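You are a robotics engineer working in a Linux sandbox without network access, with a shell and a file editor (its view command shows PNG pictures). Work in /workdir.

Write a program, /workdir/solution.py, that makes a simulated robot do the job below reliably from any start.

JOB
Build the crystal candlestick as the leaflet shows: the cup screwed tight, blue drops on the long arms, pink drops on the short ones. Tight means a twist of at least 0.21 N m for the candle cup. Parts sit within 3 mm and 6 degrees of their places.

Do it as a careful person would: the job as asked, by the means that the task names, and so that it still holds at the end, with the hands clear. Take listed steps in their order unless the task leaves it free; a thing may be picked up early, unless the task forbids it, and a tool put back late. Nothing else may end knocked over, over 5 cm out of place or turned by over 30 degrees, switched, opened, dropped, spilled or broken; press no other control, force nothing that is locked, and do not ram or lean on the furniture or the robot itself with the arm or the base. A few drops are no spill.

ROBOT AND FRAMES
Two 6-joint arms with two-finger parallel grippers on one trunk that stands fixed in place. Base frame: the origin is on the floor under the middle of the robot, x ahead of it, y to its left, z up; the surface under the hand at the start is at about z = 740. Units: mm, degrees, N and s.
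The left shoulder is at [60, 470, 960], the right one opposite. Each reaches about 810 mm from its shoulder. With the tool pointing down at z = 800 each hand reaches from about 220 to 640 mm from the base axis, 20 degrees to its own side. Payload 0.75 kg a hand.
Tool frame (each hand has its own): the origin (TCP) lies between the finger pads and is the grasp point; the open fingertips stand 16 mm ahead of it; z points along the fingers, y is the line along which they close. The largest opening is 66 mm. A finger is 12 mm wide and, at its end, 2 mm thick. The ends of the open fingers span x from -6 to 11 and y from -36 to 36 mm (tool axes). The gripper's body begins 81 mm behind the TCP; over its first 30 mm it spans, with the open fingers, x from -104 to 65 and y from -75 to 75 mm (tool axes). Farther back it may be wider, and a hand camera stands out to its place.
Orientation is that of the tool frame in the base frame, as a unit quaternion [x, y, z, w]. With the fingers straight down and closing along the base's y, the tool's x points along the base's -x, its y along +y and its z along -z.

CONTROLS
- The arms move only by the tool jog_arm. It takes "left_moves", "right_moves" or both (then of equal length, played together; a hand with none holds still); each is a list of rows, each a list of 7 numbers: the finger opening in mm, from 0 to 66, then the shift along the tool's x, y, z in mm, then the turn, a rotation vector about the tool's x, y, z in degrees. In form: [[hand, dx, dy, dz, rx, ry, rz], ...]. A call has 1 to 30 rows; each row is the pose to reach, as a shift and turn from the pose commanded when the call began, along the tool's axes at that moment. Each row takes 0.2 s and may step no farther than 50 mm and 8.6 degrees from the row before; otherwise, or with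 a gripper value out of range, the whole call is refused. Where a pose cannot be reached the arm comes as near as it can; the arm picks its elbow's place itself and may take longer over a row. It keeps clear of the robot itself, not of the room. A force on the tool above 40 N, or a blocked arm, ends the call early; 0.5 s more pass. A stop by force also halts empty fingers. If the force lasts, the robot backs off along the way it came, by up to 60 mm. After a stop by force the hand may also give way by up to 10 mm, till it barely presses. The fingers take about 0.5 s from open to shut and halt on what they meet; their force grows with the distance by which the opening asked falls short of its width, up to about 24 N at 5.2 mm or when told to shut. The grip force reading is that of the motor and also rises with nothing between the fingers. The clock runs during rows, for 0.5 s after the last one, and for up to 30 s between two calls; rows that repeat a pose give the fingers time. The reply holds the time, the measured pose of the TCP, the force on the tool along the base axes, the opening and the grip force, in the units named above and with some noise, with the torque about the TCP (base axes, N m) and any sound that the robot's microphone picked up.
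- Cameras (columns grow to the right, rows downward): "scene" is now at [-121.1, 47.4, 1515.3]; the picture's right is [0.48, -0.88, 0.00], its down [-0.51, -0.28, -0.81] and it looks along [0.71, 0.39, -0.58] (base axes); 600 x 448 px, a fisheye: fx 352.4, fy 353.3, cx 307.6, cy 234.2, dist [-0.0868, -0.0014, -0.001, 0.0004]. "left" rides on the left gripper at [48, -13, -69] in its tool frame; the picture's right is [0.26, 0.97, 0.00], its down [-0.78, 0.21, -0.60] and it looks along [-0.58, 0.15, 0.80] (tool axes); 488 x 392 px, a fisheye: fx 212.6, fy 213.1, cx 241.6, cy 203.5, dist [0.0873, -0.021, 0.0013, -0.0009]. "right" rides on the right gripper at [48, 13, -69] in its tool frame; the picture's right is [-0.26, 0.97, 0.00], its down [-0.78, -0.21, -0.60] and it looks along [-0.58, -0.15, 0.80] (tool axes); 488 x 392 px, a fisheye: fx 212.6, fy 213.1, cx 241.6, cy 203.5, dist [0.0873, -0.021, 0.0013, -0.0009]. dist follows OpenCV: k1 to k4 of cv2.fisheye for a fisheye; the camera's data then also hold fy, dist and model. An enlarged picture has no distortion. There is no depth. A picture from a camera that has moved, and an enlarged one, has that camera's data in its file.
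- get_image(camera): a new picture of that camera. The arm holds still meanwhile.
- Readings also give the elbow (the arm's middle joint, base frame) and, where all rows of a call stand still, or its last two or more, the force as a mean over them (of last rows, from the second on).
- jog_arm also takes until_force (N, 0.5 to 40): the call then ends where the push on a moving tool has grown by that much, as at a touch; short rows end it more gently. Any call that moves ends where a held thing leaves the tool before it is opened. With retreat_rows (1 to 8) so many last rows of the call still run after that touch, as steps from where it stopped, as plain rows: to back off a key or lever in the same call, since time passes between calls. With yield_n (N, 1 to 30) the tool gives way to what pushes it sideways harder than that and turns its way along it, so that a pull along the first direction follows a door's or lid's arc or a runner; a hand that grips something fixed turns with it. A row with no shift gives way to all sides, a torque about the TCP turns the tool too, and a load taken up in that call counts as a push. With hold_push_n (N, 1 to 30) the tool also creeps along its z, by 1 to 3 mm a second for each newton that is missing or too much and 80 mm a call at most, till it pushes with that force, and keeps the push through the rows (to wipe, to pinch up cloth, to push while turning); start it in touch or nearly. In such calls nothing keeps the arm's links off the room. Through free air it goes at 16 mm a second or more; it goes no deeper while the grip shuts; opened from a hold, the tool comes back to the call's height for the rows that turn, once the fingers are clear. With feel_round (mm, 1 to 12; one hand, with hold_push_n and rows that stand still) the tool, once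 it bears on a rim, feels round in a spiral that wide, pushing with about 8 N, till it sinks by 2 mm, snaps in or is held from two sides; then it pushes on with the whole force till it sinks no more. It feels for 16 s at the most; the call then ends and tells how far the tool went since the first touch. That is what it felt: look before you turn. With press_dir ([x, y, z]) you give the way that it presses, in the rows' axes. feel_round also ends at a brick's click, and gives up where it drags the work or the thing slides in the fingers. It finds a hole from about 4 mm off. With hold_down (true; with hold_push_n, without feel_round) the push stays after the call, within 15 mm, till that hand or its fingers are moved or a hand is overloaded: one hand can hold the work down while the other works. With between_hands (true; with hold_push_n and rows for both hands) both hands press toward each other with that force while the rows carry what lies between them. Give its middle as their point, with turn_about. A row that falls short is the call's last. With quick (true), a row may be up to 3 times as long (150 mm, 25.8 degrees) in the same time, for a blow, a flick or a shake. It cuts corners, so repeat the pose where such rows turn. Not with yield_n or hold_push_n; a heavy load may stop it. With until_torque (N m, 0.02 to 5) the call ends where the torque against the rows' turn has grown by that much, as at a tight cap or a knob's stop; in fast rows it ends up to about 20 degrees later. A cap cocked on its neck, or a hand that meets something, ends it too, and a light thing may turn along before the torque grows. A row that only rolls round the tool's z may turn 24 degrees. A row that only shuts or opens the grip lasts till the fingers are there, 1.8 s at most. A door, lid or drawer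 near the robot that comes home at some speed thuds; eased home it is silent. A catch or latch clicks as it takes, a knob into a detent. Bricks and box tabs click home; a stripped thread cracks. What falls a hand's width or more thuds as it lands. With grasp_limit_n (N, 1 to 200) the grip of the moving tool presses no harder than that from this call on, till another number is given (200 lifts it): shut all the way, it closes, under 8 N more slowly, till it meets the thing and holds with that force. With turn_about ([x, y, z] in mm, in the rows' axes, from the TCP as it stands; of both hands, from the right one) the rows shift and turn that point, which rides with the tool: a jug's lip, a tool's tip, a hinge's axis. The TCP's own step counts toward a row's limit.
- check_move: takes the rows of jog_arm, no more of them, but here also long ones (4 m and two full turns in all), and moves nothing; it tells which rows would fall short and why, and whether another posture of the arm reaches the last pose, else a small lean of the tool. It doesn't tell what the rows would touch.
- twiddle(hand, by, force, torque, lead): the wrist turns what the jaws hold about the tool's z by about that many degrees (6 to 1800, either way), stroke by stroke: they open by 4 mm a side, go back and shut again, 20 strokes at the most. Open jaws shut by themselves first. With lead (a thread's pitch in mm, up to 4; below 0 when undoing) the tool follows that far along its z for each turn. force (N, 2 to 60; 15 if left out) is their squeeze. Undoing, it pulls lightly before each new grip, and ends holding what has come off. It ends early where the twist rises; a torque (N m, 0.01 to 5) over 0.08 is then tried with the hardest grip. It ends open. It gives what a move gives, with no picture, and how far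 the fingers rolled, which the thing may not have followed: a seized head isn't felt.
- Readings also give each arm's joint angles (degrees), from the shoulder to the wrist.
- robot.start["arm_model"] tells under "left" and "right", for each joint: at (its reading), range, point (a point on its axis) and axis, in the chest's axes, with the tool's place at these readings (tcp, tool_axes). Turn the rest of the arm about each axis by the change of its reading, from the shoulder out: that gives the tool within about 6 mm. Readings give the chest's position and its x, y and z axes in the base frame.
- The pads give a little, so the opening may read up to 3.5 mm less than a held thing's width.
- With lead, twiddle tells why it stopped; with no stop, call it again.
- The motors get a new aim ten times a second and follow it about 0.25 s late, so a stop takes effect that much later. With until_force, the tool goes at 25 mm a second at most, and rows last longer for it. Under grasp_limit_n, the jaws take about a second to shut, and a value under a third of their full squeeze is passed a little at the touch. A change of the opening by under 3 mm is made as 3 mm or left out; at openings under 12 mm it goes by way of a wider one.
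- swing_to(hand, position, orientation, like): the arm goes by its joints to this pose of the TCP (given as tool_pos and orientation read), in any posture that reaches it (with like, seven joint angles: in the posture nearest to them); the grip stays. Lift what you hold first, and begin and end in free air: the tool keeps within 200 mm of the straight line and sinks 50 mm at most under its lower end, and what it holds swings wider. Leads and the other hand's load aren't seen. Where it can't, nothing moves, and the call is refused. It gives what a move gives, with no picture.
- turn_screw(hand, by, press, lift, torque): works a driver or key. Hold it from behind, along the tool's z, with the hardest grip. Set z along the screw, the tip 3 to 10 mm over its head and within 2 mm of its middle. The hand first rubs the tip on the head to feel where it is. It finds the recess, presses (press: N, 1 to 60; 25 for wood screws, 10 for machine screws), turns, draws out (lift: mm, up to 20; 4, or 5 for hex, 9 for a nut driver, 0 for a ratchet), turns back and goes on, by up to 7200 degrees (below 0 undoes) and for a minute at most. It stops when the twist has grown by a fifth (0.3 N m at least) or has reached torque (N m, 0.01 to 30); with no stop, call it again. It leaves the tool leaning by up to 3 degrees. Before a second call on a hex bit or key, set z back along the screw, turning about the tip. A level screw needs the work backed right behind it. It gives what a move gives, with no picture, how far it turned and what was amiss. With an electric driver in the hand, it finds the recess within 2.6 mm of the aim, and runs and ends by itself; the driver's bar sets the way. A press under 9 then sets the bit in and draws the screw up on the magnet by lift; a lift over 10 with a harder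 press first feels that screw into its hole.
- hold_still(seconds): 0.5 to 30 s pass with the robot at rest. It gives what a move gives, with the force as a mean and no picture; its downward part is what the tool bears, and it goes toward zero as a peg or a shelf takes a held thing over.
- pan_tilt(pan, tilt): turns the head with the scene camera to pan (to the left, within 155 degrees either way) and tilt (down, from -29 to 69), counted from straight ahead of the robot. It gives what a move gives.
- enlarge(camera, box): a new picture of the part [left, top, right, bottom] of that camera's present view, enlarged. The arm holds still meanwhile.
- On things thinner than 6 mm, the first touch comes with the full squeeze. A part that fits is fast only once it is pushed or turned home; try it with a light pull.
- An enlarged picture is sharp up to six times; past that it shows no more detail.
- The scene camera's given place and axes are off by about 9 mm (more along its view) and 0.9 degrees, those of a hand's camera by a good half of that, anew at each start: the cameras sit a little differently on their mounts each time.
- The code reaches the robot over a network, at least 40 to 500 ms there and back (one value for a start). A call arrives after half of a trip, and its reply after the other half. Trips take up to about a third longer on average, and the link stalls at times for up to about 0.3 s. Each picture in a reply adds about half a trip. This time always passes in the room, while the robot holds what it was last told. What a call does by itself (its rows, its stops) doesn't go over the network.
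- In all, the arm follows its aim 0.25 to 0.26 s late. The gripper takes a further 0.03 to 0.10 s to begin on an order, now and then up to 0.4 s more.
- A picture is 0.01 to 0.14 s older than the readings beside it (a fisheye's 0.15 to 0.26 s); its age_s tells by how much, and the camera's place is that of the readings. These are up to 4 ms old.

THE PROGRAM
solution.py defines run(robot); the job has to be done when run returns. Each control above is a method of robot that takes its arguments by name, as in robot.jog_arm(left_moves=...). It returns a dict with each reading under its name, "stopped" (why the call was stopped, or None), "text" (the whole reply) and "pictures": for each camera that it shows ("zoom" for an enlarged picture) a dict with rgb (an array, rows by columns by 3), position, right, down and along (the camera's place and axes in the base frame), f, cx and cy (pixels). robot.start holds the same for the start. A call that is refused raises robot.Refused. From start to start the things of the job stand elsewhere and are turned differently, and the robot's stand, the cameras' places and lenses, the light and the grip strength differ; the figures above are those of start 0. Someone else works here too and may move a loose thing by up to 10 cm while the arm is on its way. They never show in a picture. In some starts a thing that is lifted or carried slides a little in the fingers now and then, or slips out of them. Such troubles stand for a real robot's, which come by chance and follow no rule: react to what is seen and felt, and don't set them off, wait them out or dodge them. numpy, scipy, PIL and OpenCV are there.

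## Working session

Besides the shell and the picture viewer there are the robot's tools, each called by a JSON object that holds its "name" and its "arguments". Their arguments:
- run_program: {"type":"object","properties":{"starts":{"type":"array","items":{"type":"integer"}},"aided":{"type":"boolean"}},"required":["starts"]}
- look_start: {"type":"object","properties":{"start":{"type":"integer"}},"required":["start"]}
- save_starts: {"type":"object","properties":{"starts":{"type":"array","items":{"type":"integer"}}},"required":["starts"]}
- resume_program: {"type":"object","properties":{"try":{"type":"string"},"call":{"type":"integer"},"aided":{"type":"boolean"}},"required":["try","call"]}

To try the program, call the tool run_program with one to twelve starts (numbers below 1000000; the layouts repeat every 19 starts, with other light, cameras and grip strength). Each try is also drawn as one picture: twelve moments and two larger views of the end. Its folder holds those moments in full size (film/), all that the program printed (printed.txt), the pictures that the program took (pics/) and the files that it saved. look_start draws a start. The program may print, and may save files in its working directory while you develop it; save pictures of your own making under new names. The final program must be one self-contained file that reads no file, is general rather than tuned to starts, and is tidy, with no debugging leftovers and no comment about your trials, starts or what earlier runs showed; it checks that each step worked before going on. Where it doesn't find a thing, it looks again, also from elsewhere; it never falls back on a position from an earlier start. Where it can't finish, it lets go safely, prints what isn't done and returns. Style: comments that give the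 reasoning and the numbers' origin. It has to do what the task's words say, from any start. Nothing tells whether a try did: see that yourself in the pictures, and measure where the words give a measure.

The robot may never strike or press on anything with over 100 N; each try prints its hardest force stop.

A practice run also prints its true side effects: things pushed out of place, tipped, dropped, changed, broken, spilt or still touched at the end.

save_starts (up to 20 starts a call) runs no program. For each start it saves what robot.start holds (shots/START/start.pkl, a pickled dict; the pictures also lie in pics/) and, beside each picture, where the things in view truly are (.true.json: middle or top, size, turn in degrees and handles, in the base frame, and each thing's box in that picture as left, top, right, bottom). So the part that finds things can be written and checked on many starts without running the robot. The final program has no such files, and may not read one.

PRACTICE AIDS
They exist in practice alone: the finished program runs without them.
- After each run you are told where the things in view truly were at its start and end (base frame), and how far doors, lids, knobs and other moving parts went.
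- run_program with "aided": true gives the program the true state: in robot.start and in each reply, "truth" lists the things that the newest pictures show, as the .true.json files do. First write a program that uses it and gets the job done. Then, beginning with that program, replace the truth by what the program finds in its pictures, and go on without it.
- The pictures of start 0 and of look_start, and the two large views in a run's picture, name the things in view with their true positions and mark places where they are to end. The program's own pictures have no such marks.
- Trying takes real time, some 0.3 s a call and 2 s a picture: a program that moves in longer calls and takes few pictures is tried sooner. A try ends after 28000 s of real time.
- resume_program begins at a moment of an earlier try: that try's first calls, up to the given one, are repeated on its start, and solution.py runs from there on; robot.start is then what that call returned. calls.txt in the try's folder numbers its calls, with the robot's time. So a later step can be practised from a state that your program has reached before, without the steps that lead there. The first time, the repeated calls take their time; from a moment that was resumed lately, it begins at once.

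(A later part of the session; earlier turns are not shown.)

```bash
cd /workdir && cat src/d_world.py src/e_survey.py
```

```text
# ---------------------------------------------------------------- what is known

# Doubt about a part (mm, degrees) that stands on the table, beyond that about x, y and yaw.
STANDING = spread([0, 0, 0.1], [0.15, 0.15, 0])
IN_HOLE = spread([0.7, 0.7, 0.3], [1, 1, 2])
# The share by which a part's size in a picture misleads about its distance: facets, soft edges.
SIZE_DOUBT = {'round bead': 0.03, 'long bead': 0.035, 'blue': 0.02, 'pink': 0.02, 'cup': 0.015,
              'candle': 0.01}
# What the arm's model leaves unexplained; it is new after some 15 degrees of joint travel.
LOCAL_ERROR, LOCAL_SPAN = spread(0.5, 0.2), 15 * DEG


NOWHERE = frame([0, 0, -1000])     # where a part is kept while it can't be found


class Filter:
    """Errors of all poses in one vector, with their covariance."""

    def __init__(self):
        self.x, self.cov = np.zeros(0), np.zeros((0, 0))

    def add(self, doubt):
        slot = slice(len(self.x), len(self.x) + len(doubt))
        self.x, self.cov = np.pad(self.x, (0, len(doubt))), np.pad(self.cov, (0, len(doubt)))
        self.fade(slot, 0, doubt)
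        return slot

    def fade(self, slot, kept, doubt):
        """Keeps a share of these errors and adds new doubt to them."""
        self.x[slot] *= kept
        self.cov[slot] *= kept
        self.cov[:, slot] *= kept
        self.cov[slot, slot] += np.diag(np.square(doubt))

    def rates(self, slot, block_of_rates):
        """A 6 by n matrix: the twist about the origin for each unit of error."""
        rates = np.zeros((6, len(self.x)))
        rates[:, slot] = block_of_rates
        return rates


class Thing:
    """A part. Its parent is the hand that holds it, the part that it rests on, or None.

    Its error is a twist along the parent's axes about the point where it is gripped, since that
    is where it would swing in the fingers or on a hook.
    """

    def __init__(self, errors, kind, pose=NOWHERE, doubt=STANDING, parent=None):
        self.errors, self.kind, self.slot = errors, kind, errors.add(doubt)
        self.base, self.parent = pose, parent
        self.name = kind + ' drop' * (kind in DROP_HEIGHT)
        self.pivot = GRIPS[kind][0] * Z if kind in GRIPS else np.zeros(3)

    def put(self, pose, doubt, parent=None):
        """Starts afresh from this pose, given in the parent's frame if there is one."""
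        self.errors.fade(self.slot, 0, doubt)
        self.base, self.parent = pose, parent

    def loosen(self, doubt):
        self.errors.fade(self.slot, 1, doubt)

    @property
    def root(self):
        return self.parent.root if isinstance(self.parent, Thing) else self

    @property
    def built_in(self):
        return self.root is not self and self.root.kind == 'foot'

    @property
    def missing(self):
        return self.root.base is NOWHERE

    @property
    def hand(self):
        return self.root.parent

    @property
    def own(self):
        return nudged(self.base @ frame(self.pivot), self.errors.x[self.slot]) @ frame(-self.pivot)

    @property
    def pose(self):
        return self.parent.pose @ self.own if self.parent else self.own

    @property
    def place(self):
        return self.pose[:3, 3]

    @property
    def yaw(self):
        return heading(self.pose[:, 0])

    def rates(self):
        pivot = carry(self.pose, self.pivot)
        if not self.parent:
            return self.errors.rates(self.slot, lever(pivot))
        return (self.parent.rates()
                + self.errors.rates(self.slot, lever(pivot, self.parent.pose[:3, :3])))

    def solids(self):
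        pose = self.pose
        return [(piece, pose) for piece in SHAPES[self.kind]]

    def marks(self):
        """The solids by which it is known in a picture, and the things that they belong to."""
        return self.solids(), [self]


class Holder(Thing):
    """Its wood is too like the table, so it is known by the prisms that stick out of it."""

    def __init__(self, errors, colour):
        super().__init__(errors, colour + ' holder')
        self.drops = [Thing(errors, colour, hole, IN_HOLE, self) for hole in HOLES]

    def marks(self):
        drops = [drop for drop in self.drops if drop.parent is self]
        return [(PRISMS[drop.kind], drop.pose) for drop in drops], drops


class HeadCamera:
    """The scene camera; the manual has it off by 9 mm and 0.9 degrees."""

    def __init__(self, errors, data):
        self.errors, self.name, self.lens = errors, 'scene', data
        self.slot, self.given, self.white = errors.add(spread(8, 0.7)), camera_pose(data), None

    @property
    def eye(self):
        return nudged(self.given, self.errors.x[self.slot])

    def eye_rates(self):
        return self.errors.rates(self.slot, lever(self.eye[:3, 3]))


class ArmModel:
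    """Where an arm's tool and camera truly are for the joint angles q that it reads.

    The errors: each joint's zero and its bending under weight, the shoulder's pose, the camera's
    mount, and a small rest that changes from place to place.
    """

    def __init__(self, errors, side, start):
        self.errors, self.name, self.lens = errors, side, start['pictures'][side]
        self.white, self.payload, self.opening = None, 0.0, start[side + '_grip_width']
        self.q = self.seen_at = joints_for(side, self.pose_in(start))
        self.mount = inverse(self.pose_in(start)) @ camera_pose(self.lens)
        self.zeros = errors.add(np.array([0.7, 0.7, 0.7, 2.5, 2.5, 2.5]) * DEG)
        self.bending = errors.add(np.array([0, 0.06, 0.12, 0.6, 0.6, 0.6]) * DEG)
        self.shoulder = errors.add(spread(5, 0.5))
        self.local = errors.add(LOCAL_ERROR)
        self.camera = errors.add(spread(3.5, 0.5))

    def pose_in(self, reply):
        return frame(reply[self.name + '_tool_pos'],
                     Rotation.from_quat(reply[self.name + '_orientation']).as_matrix())

    def age(self):
        """Before a picture: forgets the local error as far as the arm has moved since the last."""
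        kept = np.exp(-0.5 * np.sum((self.q - self.seen_at) ** 2) / LOCAL_SPAN ** 2)
        kept = min(kept, 0.98)
        self.errors.fade(self.local, kept, LOCAL_ERROR * np.sqrt(1 - kept ** 2))
        self.seen_at = self.q

    def chain(self, q):
        x, shoulder = self.errors.x, frame(SHOULDER[self.name])
        load = gravity_load(*forward(self.name, q), self.payload)
        tool, points, axes = forward(self.name, q + x[self.zeros] + x[self.bending] * load)
        moved = nudged(shoulder, x[self.shoulder]) @ inverse(shoulder)
        return nudged(moved @ tool, x[self.local]), carry(moved, points), axes @ moved[:3, :3].T, load

    def tool_at(self, q):
        return self.chain(q)[0]

    def joints_to(self, tool):
        """The readings at which the tool truly has this pose."""
        asked = tool
        for _ in range(4):
            q = joints_for(self.name, asked)
            asked = nudged(asked, between(self.tool_at(q), tool))
        return joints_for(self.name, asked)

    @property
    def tool(self):
        return self.tool_at(self.q)

    pose = tool     # the frame of what it holds

    @property
    def eye(self):
        return self.tool @ nudged(self.mount, self.errors.x[self.camera])

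    def rates(self):
        tool, points, axes, load = self.chain(self.q)
        joints = np.c_[np.cross(points, axes), axes].T
        rates = self.errors.rates(self.zeros, joints)
        rates[:, self.bending] = joints * load
        rates[:, self.shoulder], rates[:, self.local] = lever(points[0]), lever(tool[:3, 3])
        return rates

    def eye_rates(self):
        return self.rates() + self.errors.rates(
            self.camera, lever(self.eye[:3, 3], self.tool[:3, :3]))


class Fingertips:
    """A hand's own fingertips as something to fit, which tells where its camera sits."""

    kind = 'fingers'

    def __init__(self, hand):
        self.hand, self.rates = hand, hand.rates

    @property
    def pose(self):
        return self.hand.tool

    def marks(self):
        return finger_solids(self.hand.tool, self.hand.opening)[::2], []


class World:
    """The parts and the cameras, and the fit that corrects them by a picture."""

    def __init__(self):
        self.errors, self.arms = Filter(), {}
        self.things = [Thing(self.errors, kind) for kind in GRIPS if kind not in DROP_HEIGHT]
        for colour in DROP_HEIGHT:
            holder = Holder(self.errors, colour)
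            self.things += [holder] + holder.drops
        self.random = np.random.default_rng(0)
        self.clutter = np.zeros((0, 3))

    def all(self, kind):
        return [thing for thing in self.things if thing.kind == kind]

    def obstacles(self, skip=()):
        return np.vstack([self.clutter] + [carry(thing.pose, SURFACES[thing.kind])
                                           for thing in self.things
                                           if not (thing in skip or thing.hand or thing.missing)])

    def outline(self, picture, thing, pivot, extra):
        """The thing's outline as now expected, nudged by a further twist about the pivot."""
        view = inverse(picture.camera.eye)
        centre = carry(view @ thing.pose, pivot)
        moved = nudged(frame(centre), extra) @ frame(-centre) @ view
        marks, owners = thing.marks()
        others = [solid for other in self.things if not (other in owners or other.missing)
                  for solid in other.solids()]
        others, keep = others + [(PLATFORM, np.eye(4))], None
        if thing.kind == 'fingers':
            # Only the foremost 30 mm of a finger are as straight as its model.
            def keep(points):
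                return abs(carry(inverse(view @ thing.pose), points)[:, 2] - 1) < 17
        else:
            others += [solid for arm in self.arms.values()
                       for solid in finger_solids(arm.tool, arm.opening)]
        return Outline(picture, [(piece, moved @ pose) for piece, pose in marks],
                       [(piece, view @ pose) for piece, pose in others], centre, keep)

    def fit(self, picture, thing, least=0.5):
        """Corrects everything by the thing's outline, if at least that share of it is found.

        This is an iterated Kalman update. What the picture tells is the twist of the thing against
        the camera; a little of it is put down to the picture alone (extra).
        """
        errors, camera = self.errors, picture.camera
        before, extra = errors.x.copy(), np.zeros(6)
        pivot = np.zeros(3) if thing.kind == 'fingers' else HULLS[thing.kind].centre
        found = 0.0
        for stage in ('search', 'settle', 3, 2.5):
            outline = self.outline(picture, thing, pivot, extra)
            if len(outline) < 20:
                found = 0.0
                break
            eye, centre = camera.eye, carry(thing.pose, pivot)
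            rates = np.linalg.solve(lever(centre, eye[:3, :3]), thing.rates() - camera.eye_rates())
            ray = np.r_[carry(inverse(eye), centre), 0, 0, 0]
            pixel = ray[2] / picture.focal / RADIUS.get(thing.kind, 20)
            own_doubt = (np.diag(spread(0.05 + 0.0003 * ray[2], 0.15) ** 2)
                         + np.outer(ray, ray) * (SIZE_DOUBT.get(thing.kind, 0.003) ** 2 + pixel ** 2))
            doubt = rates @ errors.cov @ rates.T + own_doubt
            now = rates @ (errors.x - before) + extra
            if stage == 'search':
                twist = outline.search(doubt, self.random)
            elif stage == 'settle':
                twist = outline.settle(now, doubt, self.random)
            else:
                offset, contrast = outline.edges(stage)
                miss = offset
                for _ in range(5):
                    # Neighbouring points err alike, so a whole outline counts as 40 at most.
                    weight = (np.clip(contrast / 0.15, 0, 1) ** 2 * min(1, 40 / len(outline))
                              / (outline.blur * (1 + (miss / 2.5 / outline.blur) ** 2)) ** 2)
                    told = outline.across.T * weight @ outline.across
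                    twist = np.linalg.solve(np.linalg.inv(doubt) + told,
                                            outline.across.T @ (weight * offset) + told @ now)
                    miss = offset - outline.across @ (twist - now)
                found = np.average((abs(miss) < 2 * outline.blur) & (contrast > 0.04),
                                   weights=1 / outline.blur)
            pull = np.linalg.solve(doubt, twist)
            errors.x, extra = before + errors.cov @ rates.T @ pull, own_doubt @ pull
        share = outline.colour_share() if found else 0.0
        # Deep shade takes the colour away; a clear outline makes up for that.
        good = found >= least and share >= min(0.5, 1.1 - found) and pull @ twist < 40
        DBG.fit(picture, thing, outline, found, good, locals())  #D
        if not good:
            errors.x = before
            return 0.0
        gain = errors.cov @ rates.T
        errors.cov = errors.cov - gain @ np.linalg.solve(np.eye(6) + told @ doubt, told) @ gain.T
        errors.cov = (errors.cov + errors.cov.T) / 2
        return found * share

    def best_fit(self, picture, thing, poses, doubt, least=0.5, moved=None):
        """Tries the thing, or the one to be moved with it, in each pose: (merit, best found)."""
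        errors, moved, best = self.errors, moved or thing, (0.0, None)
        saved = errors.x.copy(), errors.cov.copy(), moved.base
        for pose in poses:
            moved.put(pose, doubt, moved.parent)
            merit = self.fit(picture, thing, least)
            if merit > best[0]:
                best = merit, moved.own
            errors.x, errors.cov, moved.base = saved[0].copy(), saved[1].copy(), saved[2]
        return best

    def colour_share(self, picture, thing):
        """How well the picture bears out that the thing is there; a half if it would be hidden."""
        outline = self.outline(picture, thing, np.zeros(3), np.zeros(6))
        return outline.colour_share() if len(outline) >= 12 else 0.5


# ---------------------------------------------------------------- the table from the head camera

# Parts are looked for up to this x; beyond it stand the sample and the leaflet.
FARTHEST = 700.0
CELL = 5.0
GRID = np.stack(np.meshgrid(np.arange(150, 950, CELL), np.arange(-550, 600, CELL), [TABLE],
                            indexing='ij'), -1)[:, :, 0]
# For each kind: its telling colour, that colour's height and breadth, and the turns to try.
MARKS = {'foot': ('dark', 15, 20, range(0, 90, 15)), 'crown': ('gold', 8, 8, range(0, 90, 10)),
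         'round bead': ('purple', 21, 10, [0]), 'long bead': ('teal', 28, 10, [0]),
         'candle': ('red', 35, 10, [0]), 'cup': ('gold', 18, 8, [0]),
         'blue holder': ('blue', 45, 25, range(-60, 61, 15)),
         'pink holder': ('pink', 35, 30, range(-60, 61, 15))}


def enlarge(robot, camera, points, margin=0.0, widest=150):
    """An enlarged picture's data, framing these points with a margin in mm."""
    ahead = carry(inverse(camera.eye), points)
    pixels = fisheye_pixels(camera.lens, ahead)
    size = np.array(camera.lens['rgb'].shape[1::-1])
    half = np.ptp(pixels, axis=0).max() / 2 + margin * camera.lens['f'] / np.linalg.norm(ahead.mean(0))
    half = np.clip(half, size[0] / 12, widest)      # more than six times shows nothing new
    centre = np.clip((pixels.max(0) + pixels.min(0)) / 2, half + 1, size - half - 1)
    box = np.r_[centre - half, centre + half].round(1).tolist()
    return robot.enlarge(camera=camera.name, box=box)['pictures']['zoom']


def panorama(robot, head):
    """The whole work area in one picture, pieced together from two enlarged ones."""
    tiles = [enlarge(robot, head, block((210, 760), ys, [TABLE]), 20) for ys in ((0, 500), (-460, 40))]
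    focal = min(tile['f'] for tile in tiles)
    corners = np.vstack([(np.array([[0, 0], tile['rgb'].shape[1::-1]]) - [tile['cx'], tile['cy']])
                         * focal / tile['f'] for tile in tiles])
    middle, size = -corners.min(0), np.ptp(corners, axis=0).astype(int)
    rgb = np.zeros((size[1], size[0], 3), np.uint8)
    for tile in tiles:
        scale = focal / tile['f']
        warp = np.c_[np.eye(2) * scale, middle - scale * np.array([tile['cx'], tile['cy']])]
        cv2.warpAffine(np.ascontiguousarray(tile['rgb']), warp, tuple(size), rgb,
                       cv2.INTER_LINEAR, cv2.BORDER_TRANSPARENT)
    white = np.mean([table_colour(tile['rgb']) for tile in tiles], axis=0)
    return Picture(head, dict(tiles[0], rgb=rgb, f=focal, cx=middle[0], cy=middle[1]), white)


class Survey:
    """A wide picture of the table, in which to find parts whose places aren't known."""

    def __init__(self, world, picture):
        self.world, self.picture = world, picture
        _, saturation, value = cv2.split(picture.hsv)
        self.plain = cv2.medianBlur(((saturation < 0.13) & (value > 0.5)).astype(np.uint8), 5)

    def pixels(self, points):
        return self.picture.project(carry(inverse(self.picture.camera.eye), points))

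    def from_above(self, image, height=0.0, breadth=1.0):
        """The image's values over GRID at this height, blurred by that breadth."""
        pixels = self.pixels(GRID + height * Z)
        seen = sample(cv2.blur(image.astype(np.float32), (3, 3)), pixels) * self.picture.inside(pixels)
        return cv2.GaussianBlur(seen, (0, 0), breadth / CELL)

    def covered(self, things, grow):
        """The pixels that these things take up, with all that rests on them."""
        mask = np.zeros(self.plain.shape, np.uint8)
        for thing in self.world.things:
            for piece, pose in thing.solids() if thing.root in things else []:
                outline = self.pixels(carry(pose, piece.corners)).round().astype(np.int32)
                cv2.fillConvexPoly(mask, cv2.convexHull(outline), 1)
        return cv2.dilate(mask, np.ones((2 * grow + 1, 2 * grow + 1), np.uint8))

    def sightings(self, thing, count=5):
        """Places below the strongest patches of its colour that have bare table around."""
        colour, height, breadth, _ = MARKS[thing.kind]
        taken = self.covered([other for other in self.world.things
                              if other is not thing and not other.missing], 2)
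        strength = self.from_above(self.picture.mask(colour) * (1 - taken), height, breadth)
        if thing.kind == 'foot':
            strength *= np.sqrt(self.from_above(self.picture.mask('gold'), COLLAR_TOP, 10))
        strength *= np.clip(self.from_above(self.plain | taken, height, 50) / 0.5, 0, 1) ** 4
        peaks = ((strength == cv2.dilate(strength, np.ones((9, 9), np.uint8))) & (strength > 0.005)
                 & (GRID[..., 0] < FARTHEST))
        return GRID[peaks][np.argsort(-strength[peaks])[:count]]

    def find(self, thing):
        """Puts the thing where its outline fits best; leaves it as it was if there is no fit."""
        _, _, breadth, yaws = MARKS[thing.kind]
        doubt = STANDING + spread([max(breadth, 12), 12, 0], [0, 0, 7])
        best, most = None, 0.0
        for place in self.sightings(thing):
            poses = [upright(place, yaw * DEG) for yaw in yaws]
            merit, pose = self.world.best_fit(self.picture, thing, poses, doubt)
            if merit > most and pose[0, 3] < FARTHEST:
                best, most = on_table(pose), merit
            if most > 0.8:
                break
        DBG.say('survey', thing.kind, round(most, 2), None if best is None else best[:3, 3].round())  #D
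        if best is None:
            return False
        thing.put(best, doubt)
        return self.world.fit(self.picture, thing) > 0

    def map_table(self):
        """Which cells of GRID are open table. The table itself shows no sharp edges, so it ends
        at the nearest ones that aren't the parts'; what stands behind becomes an obstacle."""
        ours = self.covered([thing for thing in self.world.things if not thing.missing], 12)
        soft = cv2.GaussianBlur(self.picture.rgb, (0, 0), 1.2)
        sharp = np.linalg.norm(cv2.morphologyEx(soft, cv2.MORPH_GRADIENT, np.ones((3, 3))), axis=2)
        edges = self.from_above((sharp > 0.13) & (ours == 0), breadth=3) > 0.2
        x, y = GRID[..., 0], GRID[..., 1]
        back = cv2.erode(np.where(edges & (x > 540), x, x.max()).min(0)[None], np.ones((1, 17)))[0]
        front = np.median(np.where(edges & (x < 330), x, x.min()).max(0))
        # Heights can't be seen, so take it all to rise a little more steeply than the leaflet.
        slope = (x >= back) & (x < back + 170) & (abs(y) < 440)
        self.world.clutter = (GRID + (10 + 1.6 * (x - back))[..., None] * Z)[::3, ::4][slope[::3, ::4]]
        DBG.say('table from', front, 'to', back[30:200:20])  #D
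        return (x > front) & (x < back) & (y > -400) & (y < 480)
```

```bash
cd /workdir && cat src/f_hand.py src/g_plan.py
```

```text
# ---------------------------------------------------------------- moving an arm

# A joint stays behind its aim by a band of friction against its last direction of travel, by a
# share of its load (per N m) and by a rest. These are first guesses; each move refines them.
LAG = np.array([[0.12, 0.74, 0.38, 0.12, 0.16, 0.13], [0, -0.115, -0.1, -0.5, -0.4, 0], [0] * 6]).T * DEG
LAG_DOUBT = np.array([[0.03, 0.12, 0.08, 0.04, 0.05, 0.04], [0, 0.02, 0.03, 0.2, 0.2, 0], [0.1] * 6]).T * DEG
LAG_SCATTER = np.array([0.08, 0.12, 0.18, 0.17, 0.2, 0.18]) * DEG
STIFFNESS = np.array([4.0, 4.2, 3.0, 0.7, 0.7, 0.15]) / DEG      # N m per radian
ROLL_FRICTION = 0.05                                              # N m
ROW_SHIFT, ROW_TURN = 28.0, 5.5 * DEG     # a row's limits, less room for the friction bands
OPEN = 66.0


def within_range(q):
    return bool(((q >= JOINT_LOW) & (q <= JOINT_HIGH)).all())


class Hand(ArmModel):
    """An arm that is steered by its joints' readings and keeps clear of what the world holds."""

    def __init__(self, robot, world, side):
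        super().__init__(world.errors, side, robot.start)
        self.robot, self.world, self.held, self.grip = robot, world, None, OPEN
        self.reply, self.parked, self.adrift = robot.start, False, True
        self.aim = self.wanted = self.q               # joint angles: as commanded, as meant
        self.way = np.zeros(6)                        # -1 to 1: where in its friction band
        self.lags, self.lags_cov = LAG.copy(), LAG_DOUBT[..., None] ** 2 * np.eye(3)

    def take(self, reply):
        self.reply, self.opening = reply, reply[self.name + '_grip_width']
        self.q = joints_for(self.name, self.pose_in(reply))
        return reply

    def causes(self, q):
        return np.c_[self.way, gravity_load(*forward(self.name, q), self.payload), np.ones(6)]

    def lag(self, q):
        """How far the aim has to lead for the joints to get to q on their present way."""
        return (self.lags * self.causes(q)).sum(1)

    def learn(self):
        """A Kalman step for the lag of each joint that has just been driven in free air."""
        causes = self.causes(self.q)
        self.lags_cov[:, 2, 2] += (0.3 * LAG_SCATTER) ** 2
        for k in np.flatnonzero(abs(self.way) == 1):
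            push = self.lags_cov[k] @ causes[k]
            gain = push / (causes[k] @ push + LAG_SCATTER[k] ** 2)
            miss = self.aim[k] - self.q[k] - self.lags[k] @ causes[k]
            self.lags[k] += gain * np.clip(miss, -DEG, DEG)
            self.lags_cov[k] -= np.outer(gain, push)

    def send(self, aims, **options):
        """One call of jog_arm through these commanded joint angles."""
        origin = inverse(forward(self.name, self.aim)[0])
        rows = [[float(self.grip), *(between(np.eye(4), origin @ forward(self.name, aim)[0])
                                     / spread(1, 1)).round(3).tolist()] for aim in aims]
        before = self.q  #D
        self.take(self.robot.jog_arm(**{self.name + '_moves': rows}, **options))
        self.aim = aims[-1]
        DBG.move(self, before, len(rows), options)  #D
        if self.reply['stopped']:
            self.lost_aim()
        return self.reply

    def lost_aim(self):
        """After a call that chose its own end, the aim is only known to lie near the readings."""
        self.way[:], self.wanted, self.aim, self.adrift = 0, self.q, self.q, True

    def swing(self, q):
        """In free air: to these readings by the robot's own path, which leaves the aim known."""
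        self.way[:] = 0
        aim = q + self.lag(q)
        pose = forward(self.name, aim)[0]
        self.take(self.robot.swing_to(
            hand=self.name, position=pose[:3, 3].tolist(), like=np.insert(aim / DEG, 2, 0).tolist(),
            orientation=Rotation.from_matrix(pose[:3, :3]).as_quat().tolist()))
        self.aim, self.wanted, self.adrift = aim, self.q, False

    def aims_along(self, corners, pace):
        """An aim for each row along straight lines through these readings, easing in and out."""
        corners = np.vstack([self.wanted, corners])
        # Each call's aim scatters by a millimetre or so; a joint that has nowhere to go is left
        # in the middle of its friction band, where that doesn't stir it.
        self.way[np.ptp(corners, axis=0) < 0.1 * DEG] = 0
        rows = [0.0]
        for first, second in zip(corners, corners[1:]):
            poses = [forward(self.name, q)[0] for q in np.linspace(first, second, 3)]
            steps = np.array([between(*poses[:2]), between(*poses[1:])])
            rows.append(rows[-1] + 1e-6 + 2 / pace * max(
                np.linalg.norm(steps[:, :3], axis=1).max() / ROW_SHIFT,
                np.linalg.norm(steps[:, 3:], axis=1).max() / ROW_TURN))
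        count = int(np.ceil(rows[-1] + 1.2))
        speeds = np.minimum(np.minimum(np.arange(count) + 1.5, np.arange(count, 0, -1) - 0.2), 2)
        aims = []
        for stop in np.cumsum(speeds) / speeds.sum() * rows[-1]:
            q = np.array([np.interp(stop, rows, column) for column in corners.T])
            self.way = np.clip(self.way + (q - self.wanted) / (0.08 * DEG), -1, 1)
            self.wanted = q
            aims.append(q + self.lag(q))
        return aims + aims[-1:] * 2     # time to come to rest, as pictures are a quarter second old

    def follow(self, legs, pace, learn=True):
        aims = [aim for leg in legs for aim in self.aims_along(leg, pace)]
        self.parked = False
        for part in np.array_split(aims, int(np.ceil(len(aims) / 30))):
            if self.send(part)['stopped']:
                raise Setback(f"the {self.name} arm was stopped: {self.reply['stopped']}")
        if learn and not self.adrift:
            self.learn()

    def line_to(self, tool):
        """Joint readings along a straight line to this true pose; None if any is out of range."""
        start = self.tool_at(self.wanted)
        twist = between(start, tool)
        count = 1 + int(max(np.linalg.norm(twist[:3]) / 12, np.linalg.norm(twist[3:]) / (8 * DEG)))
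        line = [self.joints_to(nudged(start, twist * (k + 1) / count)) for k in range(count)]
        return line if all(within_range(q) or k == 0 for k, q in enumerate(line)) else None

    def move(self, tool, pace=0.5, learn=True):
        self.follow([self.line_to(tool) or [self.joints_to(tool)]], pace, learn)

    def settle(self, tool, within=1.0, tries=4):
        """Works the tool to this true pose against friction; returns how far off it stays."""
        goal = self.joints_to(tool)
        for attempt in range(tries + 1):
            miss = between(self.tool, tool)
            off = np.linalg.norm(miss * [1, 1, 0.5, 40, 40, 25])
            if off <= within or attempt == tries:
                DBG.say('      settled', attempt, miss / spread(1, 1))  #D
                return off
            _, points, axes = forward(self.name, self.q)
            reach = np.linalg.norm(np.cross(axes, tool[:3, 3] - points), axis=1) + 25
            wrong = abs(goal - self.q) * reach > within / 2
            self.way, self.wanted = np.sign(goal - self.q) * wrong, np.where(wrong, goal, self.q)
            self.send([self.wanted + self.lag(goal)] * 2)
            self.learn()

    def press(self, force, rows=3):
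        """From rest against something firm: bears straight down on it with this force (N)."""
        tool, points, axes = forward(self.name, self.q)
        torques = -force * np.cross(axes, tool[:3, 3] - points)[:, 2] / 1000
        self.way, self.wanted = np.clip(torques * 4, -1, 1), self.q
        last = self.q + self.lag(self.q) + torques / STIFFNESS
        return self.send([*np.linspace(self.aim, last, rows + 1)[1:], last])

    def roll(self, angle, step, **options):
        """Turns the last joint alone; clockwise as seen from the wrist if the angle is positive."""
        turns = np.linspace(0, angle, 1 + int(np.ceil(abs(angle) / step)))[1:]
        for part in np.array_split(turns, int(np.ceil(max(abs(angle) / (170 * DEG), len(turns) / 30)))):
            steps = (part - part[0] + turns[0])[:, None] * np.eye(6)[5] * MIRROR[self.name]
            self.wanted = self.wanted + steps[-1]
            if self.send(self.aim + steps, **options)['stopped']:
                break
        return self.reply

    def twist(self):
        """The torque (N m) with which the wrist turns clockwise, beyond its own friction.

        The reading scatters by 0.035 N m, so it is averaged with what the joint's lag tells.
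        """
        lag = MIRROR[self.name] * (self.aim - self.q)[5] * STIFFNESS[5]
        read = -np.dot(self.reply[self.name + '_ft_torque'], self.tool[:3, 2])
        DBG.say('      twist lag %.3f read %.2f' % (lag, read), self.reply[self.name + '_contact_force'], self.opening, self.reply[self.name + '_gripper_force'])  #D
        return (2 * lag + read) / 3 - ROLL_FRICTION

    def fingers(self, opening, rows=4):
        """Opens or shuts the fingers while the arm rests where it is."""
        self.grip, self.way[:], self.wanted = opening, 0, self.q
        self.send([self.q + self.lag(self.q)] * rows)

    def grips(self, kind):
        """Whether the fingers have shut to that part's width, less what the pads give."""
        return -5 < self.opening - GRIPS[kind][2] < 3

    def room(self, tool, points, opening=None, cargo=None):
        """The clearance of fingers, and of body, forearm and cargo, from points, table, platform."""
        opening = self.opening if opening is None else opening
        _, joints, _ = forward(self.name, joints_for(self.name, tool))
        along = np.clip((points - joints[2]) @ (joints[3] - joints[2]) / FOREARM ** 2, 0, 1)
        forearm = np.linalg.norm(points - joints[2] - np.outer(along, joints[3] - joints[2]), axis=1)
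        near = carry(inverse(tool), points[np.linalg.norm(points - carry(tool, -60 * Z), axis=1) < 240])
        bulk = [(piece, np.eye(4)) for piece in HAND_BODY]
        if cargo:
            bulk.append((HULLS[cargo[0]], cargo[1]))
        gaps = []
        for solids in (finger_solids(np.eye(4), opening), bulk):
            corners = np.vstack([carry(tool @ pose, piece.corners) for piece, pose in solids])
            gaps.append(min([corners[:, 2].min() - TABLE, PLATFORM.distance(corners).min()]
                            + [piece.distance(carry(inverse(pose), near)).min(initial=60)
                               for piece, pose in solids]))
        return gaps[0], min(gaps[1], forearm.min(initial=500) - 45)

    def route(self, goal):
        """Corners in joint space of a free path to these readings: direct, else over the top."""
        points = self.world.obstacles()
        cargo = (self.held.kind, self.held.own) if self.held else None
        error = self.tool @ inverse(forward(self.name, self.q)[0])

        def gap(q):
            tool = error @ forward(self.name, q)[0]
            return min(self.room(tool, points, self.grip or None, cargo)), tool[:3, 3]

        def free(first, second, margin):
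            """The margin has to be kept all along, but toward the ends it narrows to theirs."""
            share, length = 0.0, np.abs((second - first) * [600, 600, 500, 200, 200, 120]).sum() + 1
            while share < 1:
                room, place = gap(first + share * (second - first))
                needed = min(margin, *(min(0.8 * least, least) - 1 + np.linalg.norm(place - end) / 5
                                       for least, end in ends))
                if room < needed:
                    return False
                share += (room - needed + max(needed / 2, 4)) / length
            return True

        def raised(q, shift):
            pose = shifted(forward(self.name, q)[0], shift)
            return np.clip(joints_for(self.name, pose), JOINT_LOW, JOINT_HIGH)

        start = self.wanted
        ends = gap(start), gap(goal)
        for margin in (30, 15):
            if free(start, goal, margin):
                return [goal]
            for attempt in range(40):
                shifts = ((attempt % 5 + 1) * 35 * Z
                          + (attempt > 4) * self.world.random.normal(0, 35, (2, 3)))
                up, over = raised(start, shifts[0]), raised(goal, shifts[1])
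                for path in ([over, goal], [up, goal], [up, over, goal]):
                    legs = list(zip([start] + path, path))
                    if all(free(*leg, margin) for leg in legs[::-1]):
                        return path
        raise Setback(f'no free way for the {self.name} arm')

    def travel(self, tool):
        if self.adrift:
            self.swing(self.q)
        # The arm trails its aim and would cut the corners, so it comes to rest at each.
        self.follow([[corner] for corner in self.route(self.joints_to(tool))],
                    0.7 if self.held else 1.0)

    def park(self):
        """Out to its own side, where it neither hides the table nor hinders the other arm."""
        if not self.parked:
            self.travel(self.parking())
            self.parked = True

    def parking(self):
        return frame([330, -500 * MIRROR[self.name], 1050], tool_axes(0, 0))

    def picture(self, points, margin=0.0, widest=150):
        if self.white is None:
            self.white = table_colour(self.robot.get_image(camera=self.name)['pictures'][self.name]['rgb'])
        self.age()
        return Picture(self, enlarge(self.robot, self, points, margin, widest), self.white)

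    def sees(self, point):
        """Whether the point lies within 45 degrees of the camera's axis and near enough to tell."""
        ahead = carry(inverse(self.eye), point)
        return np.hypot(ahead[0], ahead[1]) < ahead[2] and np.linalg.norm(ahead) < 450

    def look(self, thing, part=None, least=0.5):
        """Takes a picture of the thing, or of some points of it, and fits it."""
        return self.world.fit(self.picture_of(thing, part), thing, least)

    def picture_of(self, thing, part=None, margin=5.0):
        """The picture leaves the more margin, the less sure the thing's place is."""
        points = (np.vstack([carry(pose, piece.corners) for piece, pose in thing.marks()[0]])
                  if part is None else carry(thing.pose, part))
        rates = np.linalg.solve(lever(points.mean(0)), thing.rates() - self.eye_rates())[:3]
        doubt = np.sqrt(np.trace(rates @ self.errors.cov @ rates.T) / 2)
        return self.picture(points, margin + 2.5 * doubt)

    def look_at_fingers(self):
        """With the empty fingers half shut, so that both tips fit into one sharp picture."""
        self.fingers(24.0)
        tips = carry(self.tool, block((-10, 10), (-22, 22), (-12, 16)))
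        self.world.fit(self.picture(tips, 12), Fingertips(self))
        self.grip = OPEN


# ---------------------------------------------------------------- choosing grips and places

SPARE = 20.0        # how much wider than a part the fingers open
TILTS = np.array([0, 10, 20, 30, 40, 50, -12, -25]) * DEG


def opening_for(kind):
    return min(OPEN, GRIPS[kind][2] + (14 if kind in DROP_HEIGHT else SPARE))


def grip_pose(kind, yaw, tilt):
    """The tool's pose in the part's frame."""
    height, ahead, _ = GRIPS[kind]
    axes = tool_axes(yaw, tilt)
    return frame(height * Z - ahead * axes[:, 2], axes)


def strain(hand, tool):
    """A cost of this pose for the arm: nearly stretched, wrist near its limits; else infinite."""
    q = joints_for(hand.name, tool)
    room = np.minimum(q - JOINT_LOW, JOINT_HIGH - q) / DEG
    if room.min() < 0 or room[2] < 10:
        return np.inf
    return (np.maximum(0, 1 - room / [10, 10, 35, 40, 20, 40]) ** 2).sum() * 3 + abs(q[5]) / 3


def pose_cost(hand, tools, points, opening, least=(3, 8)):
    """The worst strain and crowding over these tool poses; infinite if one is barred."""
    cost = max(strain(hand, tool) for tool in tools)
    if np.isinf(cost):
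        return cost
    gaps = np.min([hand.room(tool, points, opening) for tool in tools], axis=0)
    if (gaps < least).any():
        return np.inf
    return cost + 3 * (np.maximum(0, 1 - gaps / [12, 25]) ** 2).sum()


def backed(tool, distance):
    """The tool drawn back along its fingers."""
    return shifted(tool, -distance * tool[:3, 2])


def ways_to_take(hands, thing):
    """Yields (cost, hand, yaw, tilt) of each grip with which the thing can be taken and lifted."""
    points = hands[0].world.obstacles([thing])
    yaws = (0, np.pi) if thing.kind in DROP_HEIGHT else np.arange(24) * 15 * DEG
    for tilt, hand, yaw in itertools.product(TILTS, hands, yaws):
        tool = thing.pose @ grip_pose(thing.kind, yaw, tilt)
        cost = pose_cost(hand, [tool, backed(tool, 50), shifted(tool, 30 * Z)], points,
                         opening_for(thing.kind))
        if np.isfinite(cost):
            yield cost + abs(tilt) + (tilt < 0) / 2, hand, yaw, tilt


def ease_of_taking(hands, thing):
    """The cost of the best grip, capped; the search ends at the first that is good enough."""
    least = 20.0
    for way in ways_to_take(hands, thing):
        least = min(least, way[0])
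        if least < 2.5:
            return 2.5
    return least


def best_setting(hand, kind, grip, poses, rise, skip=()):
    """Of these poses for a part held by this grip, the easiest to come down on: (cost, pose)."""
    points = hand.world.obstacles(skip)
    costs = [pose_cost(hand, [pose @ grip, shifted(pose @ grip, rise * Z)], points, opening_for(kind))
             for pose in poses]
    return (min(costs), poses[int(np.argmin(costs))]) if poses else (np.inf, None)


def best_way(hands, thing, goals, rise):
    """The hand and grip that best serve both to take the thing and to set it into a goal."""
    best, least, onward = None, np.inf, {}
    for cost, hand, yaw, tilt in sorted(ways_to_take(hands, thing), key=lambda way: way[0]):
        if cost >= least:
            break
        grip = grip_pose(thing.kind, yaw, tilt)
        # Goals are turned in even steps, and grips that differ by such a step fare alike.
        key = hand, tilt, round(yaw / DEG) % (360 // len(goals))
        if key not in onward:
            onward[key] = best_setting(hand, thing.kind, grip, goals, rise, [thing])[0]
        if cost + onward[key] < least:
            best, least = (hand, grip), cost + onward[key]
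    return best


def viewpoints(hand, point, distance):
    """Easy tool poses that point at this point from that far, well clear of everything."""
    points, outward = hand.world.obstacles(), heading(point - SHOULDER[hand.name])
    tools = [backed(frame(point, tool_axes(outward + yaw * DEG, tilt * DEG)), distance)
             for tilt in (20, 0, 40) for yaw in (0, -30, 30, -60, 60)]
    return [tool for tool in tools if pose_cost(hand, [tool], points, OPEN, (35, 40)) < 4]


def turned(place, step=15, first=0.0):
    return [upright(place, first + angle * DEG) for angle in range(0, 360, step)]


def distance_to_stretch(points, first, second):
    """Level distances between points and the stretches from first to second; these broadcast."""
    run, off = (second - first)[..., :2], (points - first)[..., :2]
    share = np.clip((off * run).sum(-1) / ((run * run).sum(-1) + 1e-9), 0, 1)
    return np.linalg.norm(off - share[..., None] * run, axis=-1)


def level_distance(points, place):
    return np.linalg.norm((points - place)[..., :2], axis=-1)


# How far from the stem a loose part has to stand, so that the hand's body (75 to 104 mm round the
# TCP) can fetch it past what is built by then: the bare stem, or the crown with its 84 mm arms.
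ELBOW_ROOM = {'round bead': 115, 'long bead': 115, 'crown': 170, 'cup': 170, 'candle': 160}


def building_site(world, table):
    """Where to build, and the loose parts that have to be set aside first.

    The left hand has to get over the stem with its fingers straight down, to screw the cup on,
    and the right hand has to bring the drops to it.
    """
    foot = world.all('foot')[0]
    inland = cv2.distanceTransform(np.pad(table, 1).astype(np.uint8), cv2.DIST_L2, 3)[1:-1, 1:-1] * CELL
    places = np.vstack([foot.place, GRID[(inland > 80) & (GRID[..., 0] > 300)]])
    left, right = (level_distance(places, SHOULDER[side]) for side in SIDES)
    cost = (np.maximum(0, left - 500) / 35) ** 2 + (np.maximum(0, right - 590) / 45) ** 2
    cost += 100 * ((left > 555) | (right > 700) | (left < 330)) + level_distance(places, foot.place) / 200
    cost[1:] += 1.5
    in_way = {}
    for thing in world.things:
        away = level_distance(places, thing.place)
        if isinstance(thing, Holder):
            ends = carry(thing.pose, [[-73, 0, 0], [73, 0, 0]])
            passing = np.min([distance_to_stretch(ends[0] + share * (ends[1] - ends[0]), foot.place, places)
                              for share in np.linspace(0, 1, 6)], axis=0)
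            now = distance_to_stretch(foot.place, *ends)
            cost += 100 * (passing < min(105, now - 2))
            cost += (np.maximum(0, 195 - distance_to_stretch(places, *ends)) / 15) ** 2
        elif thing.kind in ELBOW_ROOM and not thing.built_in:
            passing = distance_to_stretch(thing.place, foot.place, places)
            now = level_distance(thing.place, foot.place)
            in_way[thing] = ((away < ELBOW_ROOM[thing.kind])
                             | (passing < min(RADIUS['foot'] + RADIUS[thing.kind] + 10, now - 1)))
            cost += 4 * in_way[thing]
    best = cost.argmin()
    DBG.say('site', places[best], 'cost', cost[best], 'left', left[best], 'right', right[best], [t.kind for t in in_way if in_way[t][best]])  #D
    return places[best], [thing for thing in in_way if in_way[thing][best]]


def spare_places(world, table, thing, site):
    """Places to set the thing aside, the best first: clear of the building site, of the foot's way
    there and of all else."""
    inland = cv2.distanceTransform(np.pad(table, 1).astype(np.uint8), cv2.DIST_L2, 3)[1:-1, 1:-1] * CELL
    radius = RADIUS[thing.kind]
    places = GRID[::3, ::3][inland[::3, ::3] > radius + 25]
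    foot = world.all('foot')[0]
    places = places[(level_distance(places, site) > ELBOW_ROOM[thing.kind] + 12)
                    & (distance_to_stretch(places, foot.place, site) > RADIUS['foot'] + radius + 20)]
    others = world.obstacles([thing])[::3]
    room = np.array([level_distance(others, place).min() for place in places]) - radius
    reach = np.minimum(*(level_distance(places, shoulder) for shoulder in SHOULDER.values()))
    cost = ((np.maximum(0, 60 - room) / 12) ** 2 + (np.maximum(0, reach - 520) / 50) ** 2
            + level_distance(places, thing.place) / 300 + 100 * (room < 20))
    # Of the best few places, prefer those where it doesn't bar the way to its neighbours.
    hands, tried, stood = list(world.arms.values()), [], (thing.base, thing.parent)
    while len(tried) < 8 and cost.min(initial=100) < 100:
        place, own = places[cost.argmin()], cost.min()
        cost[level_distance(places, place) < 45] = 100
        near = [other for other in world.things if other.kind in GRIPS and other is not thing
                and not other.built_in and level_distance(other.place, place) < 220]
        thing.base, thing.parent = NOWHERE, None
        own -= sum(ease_of_taking(hands, other) for other in near)
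        thing.base = upright(place)
        tried.append((own + sum(ease_of_taking(hands, other) for other in near + [thing]), place))
    thing.base, thing.parent = stood
    return [place for _, place in sorted(tried, key=lambda pair: pair[0])]
```

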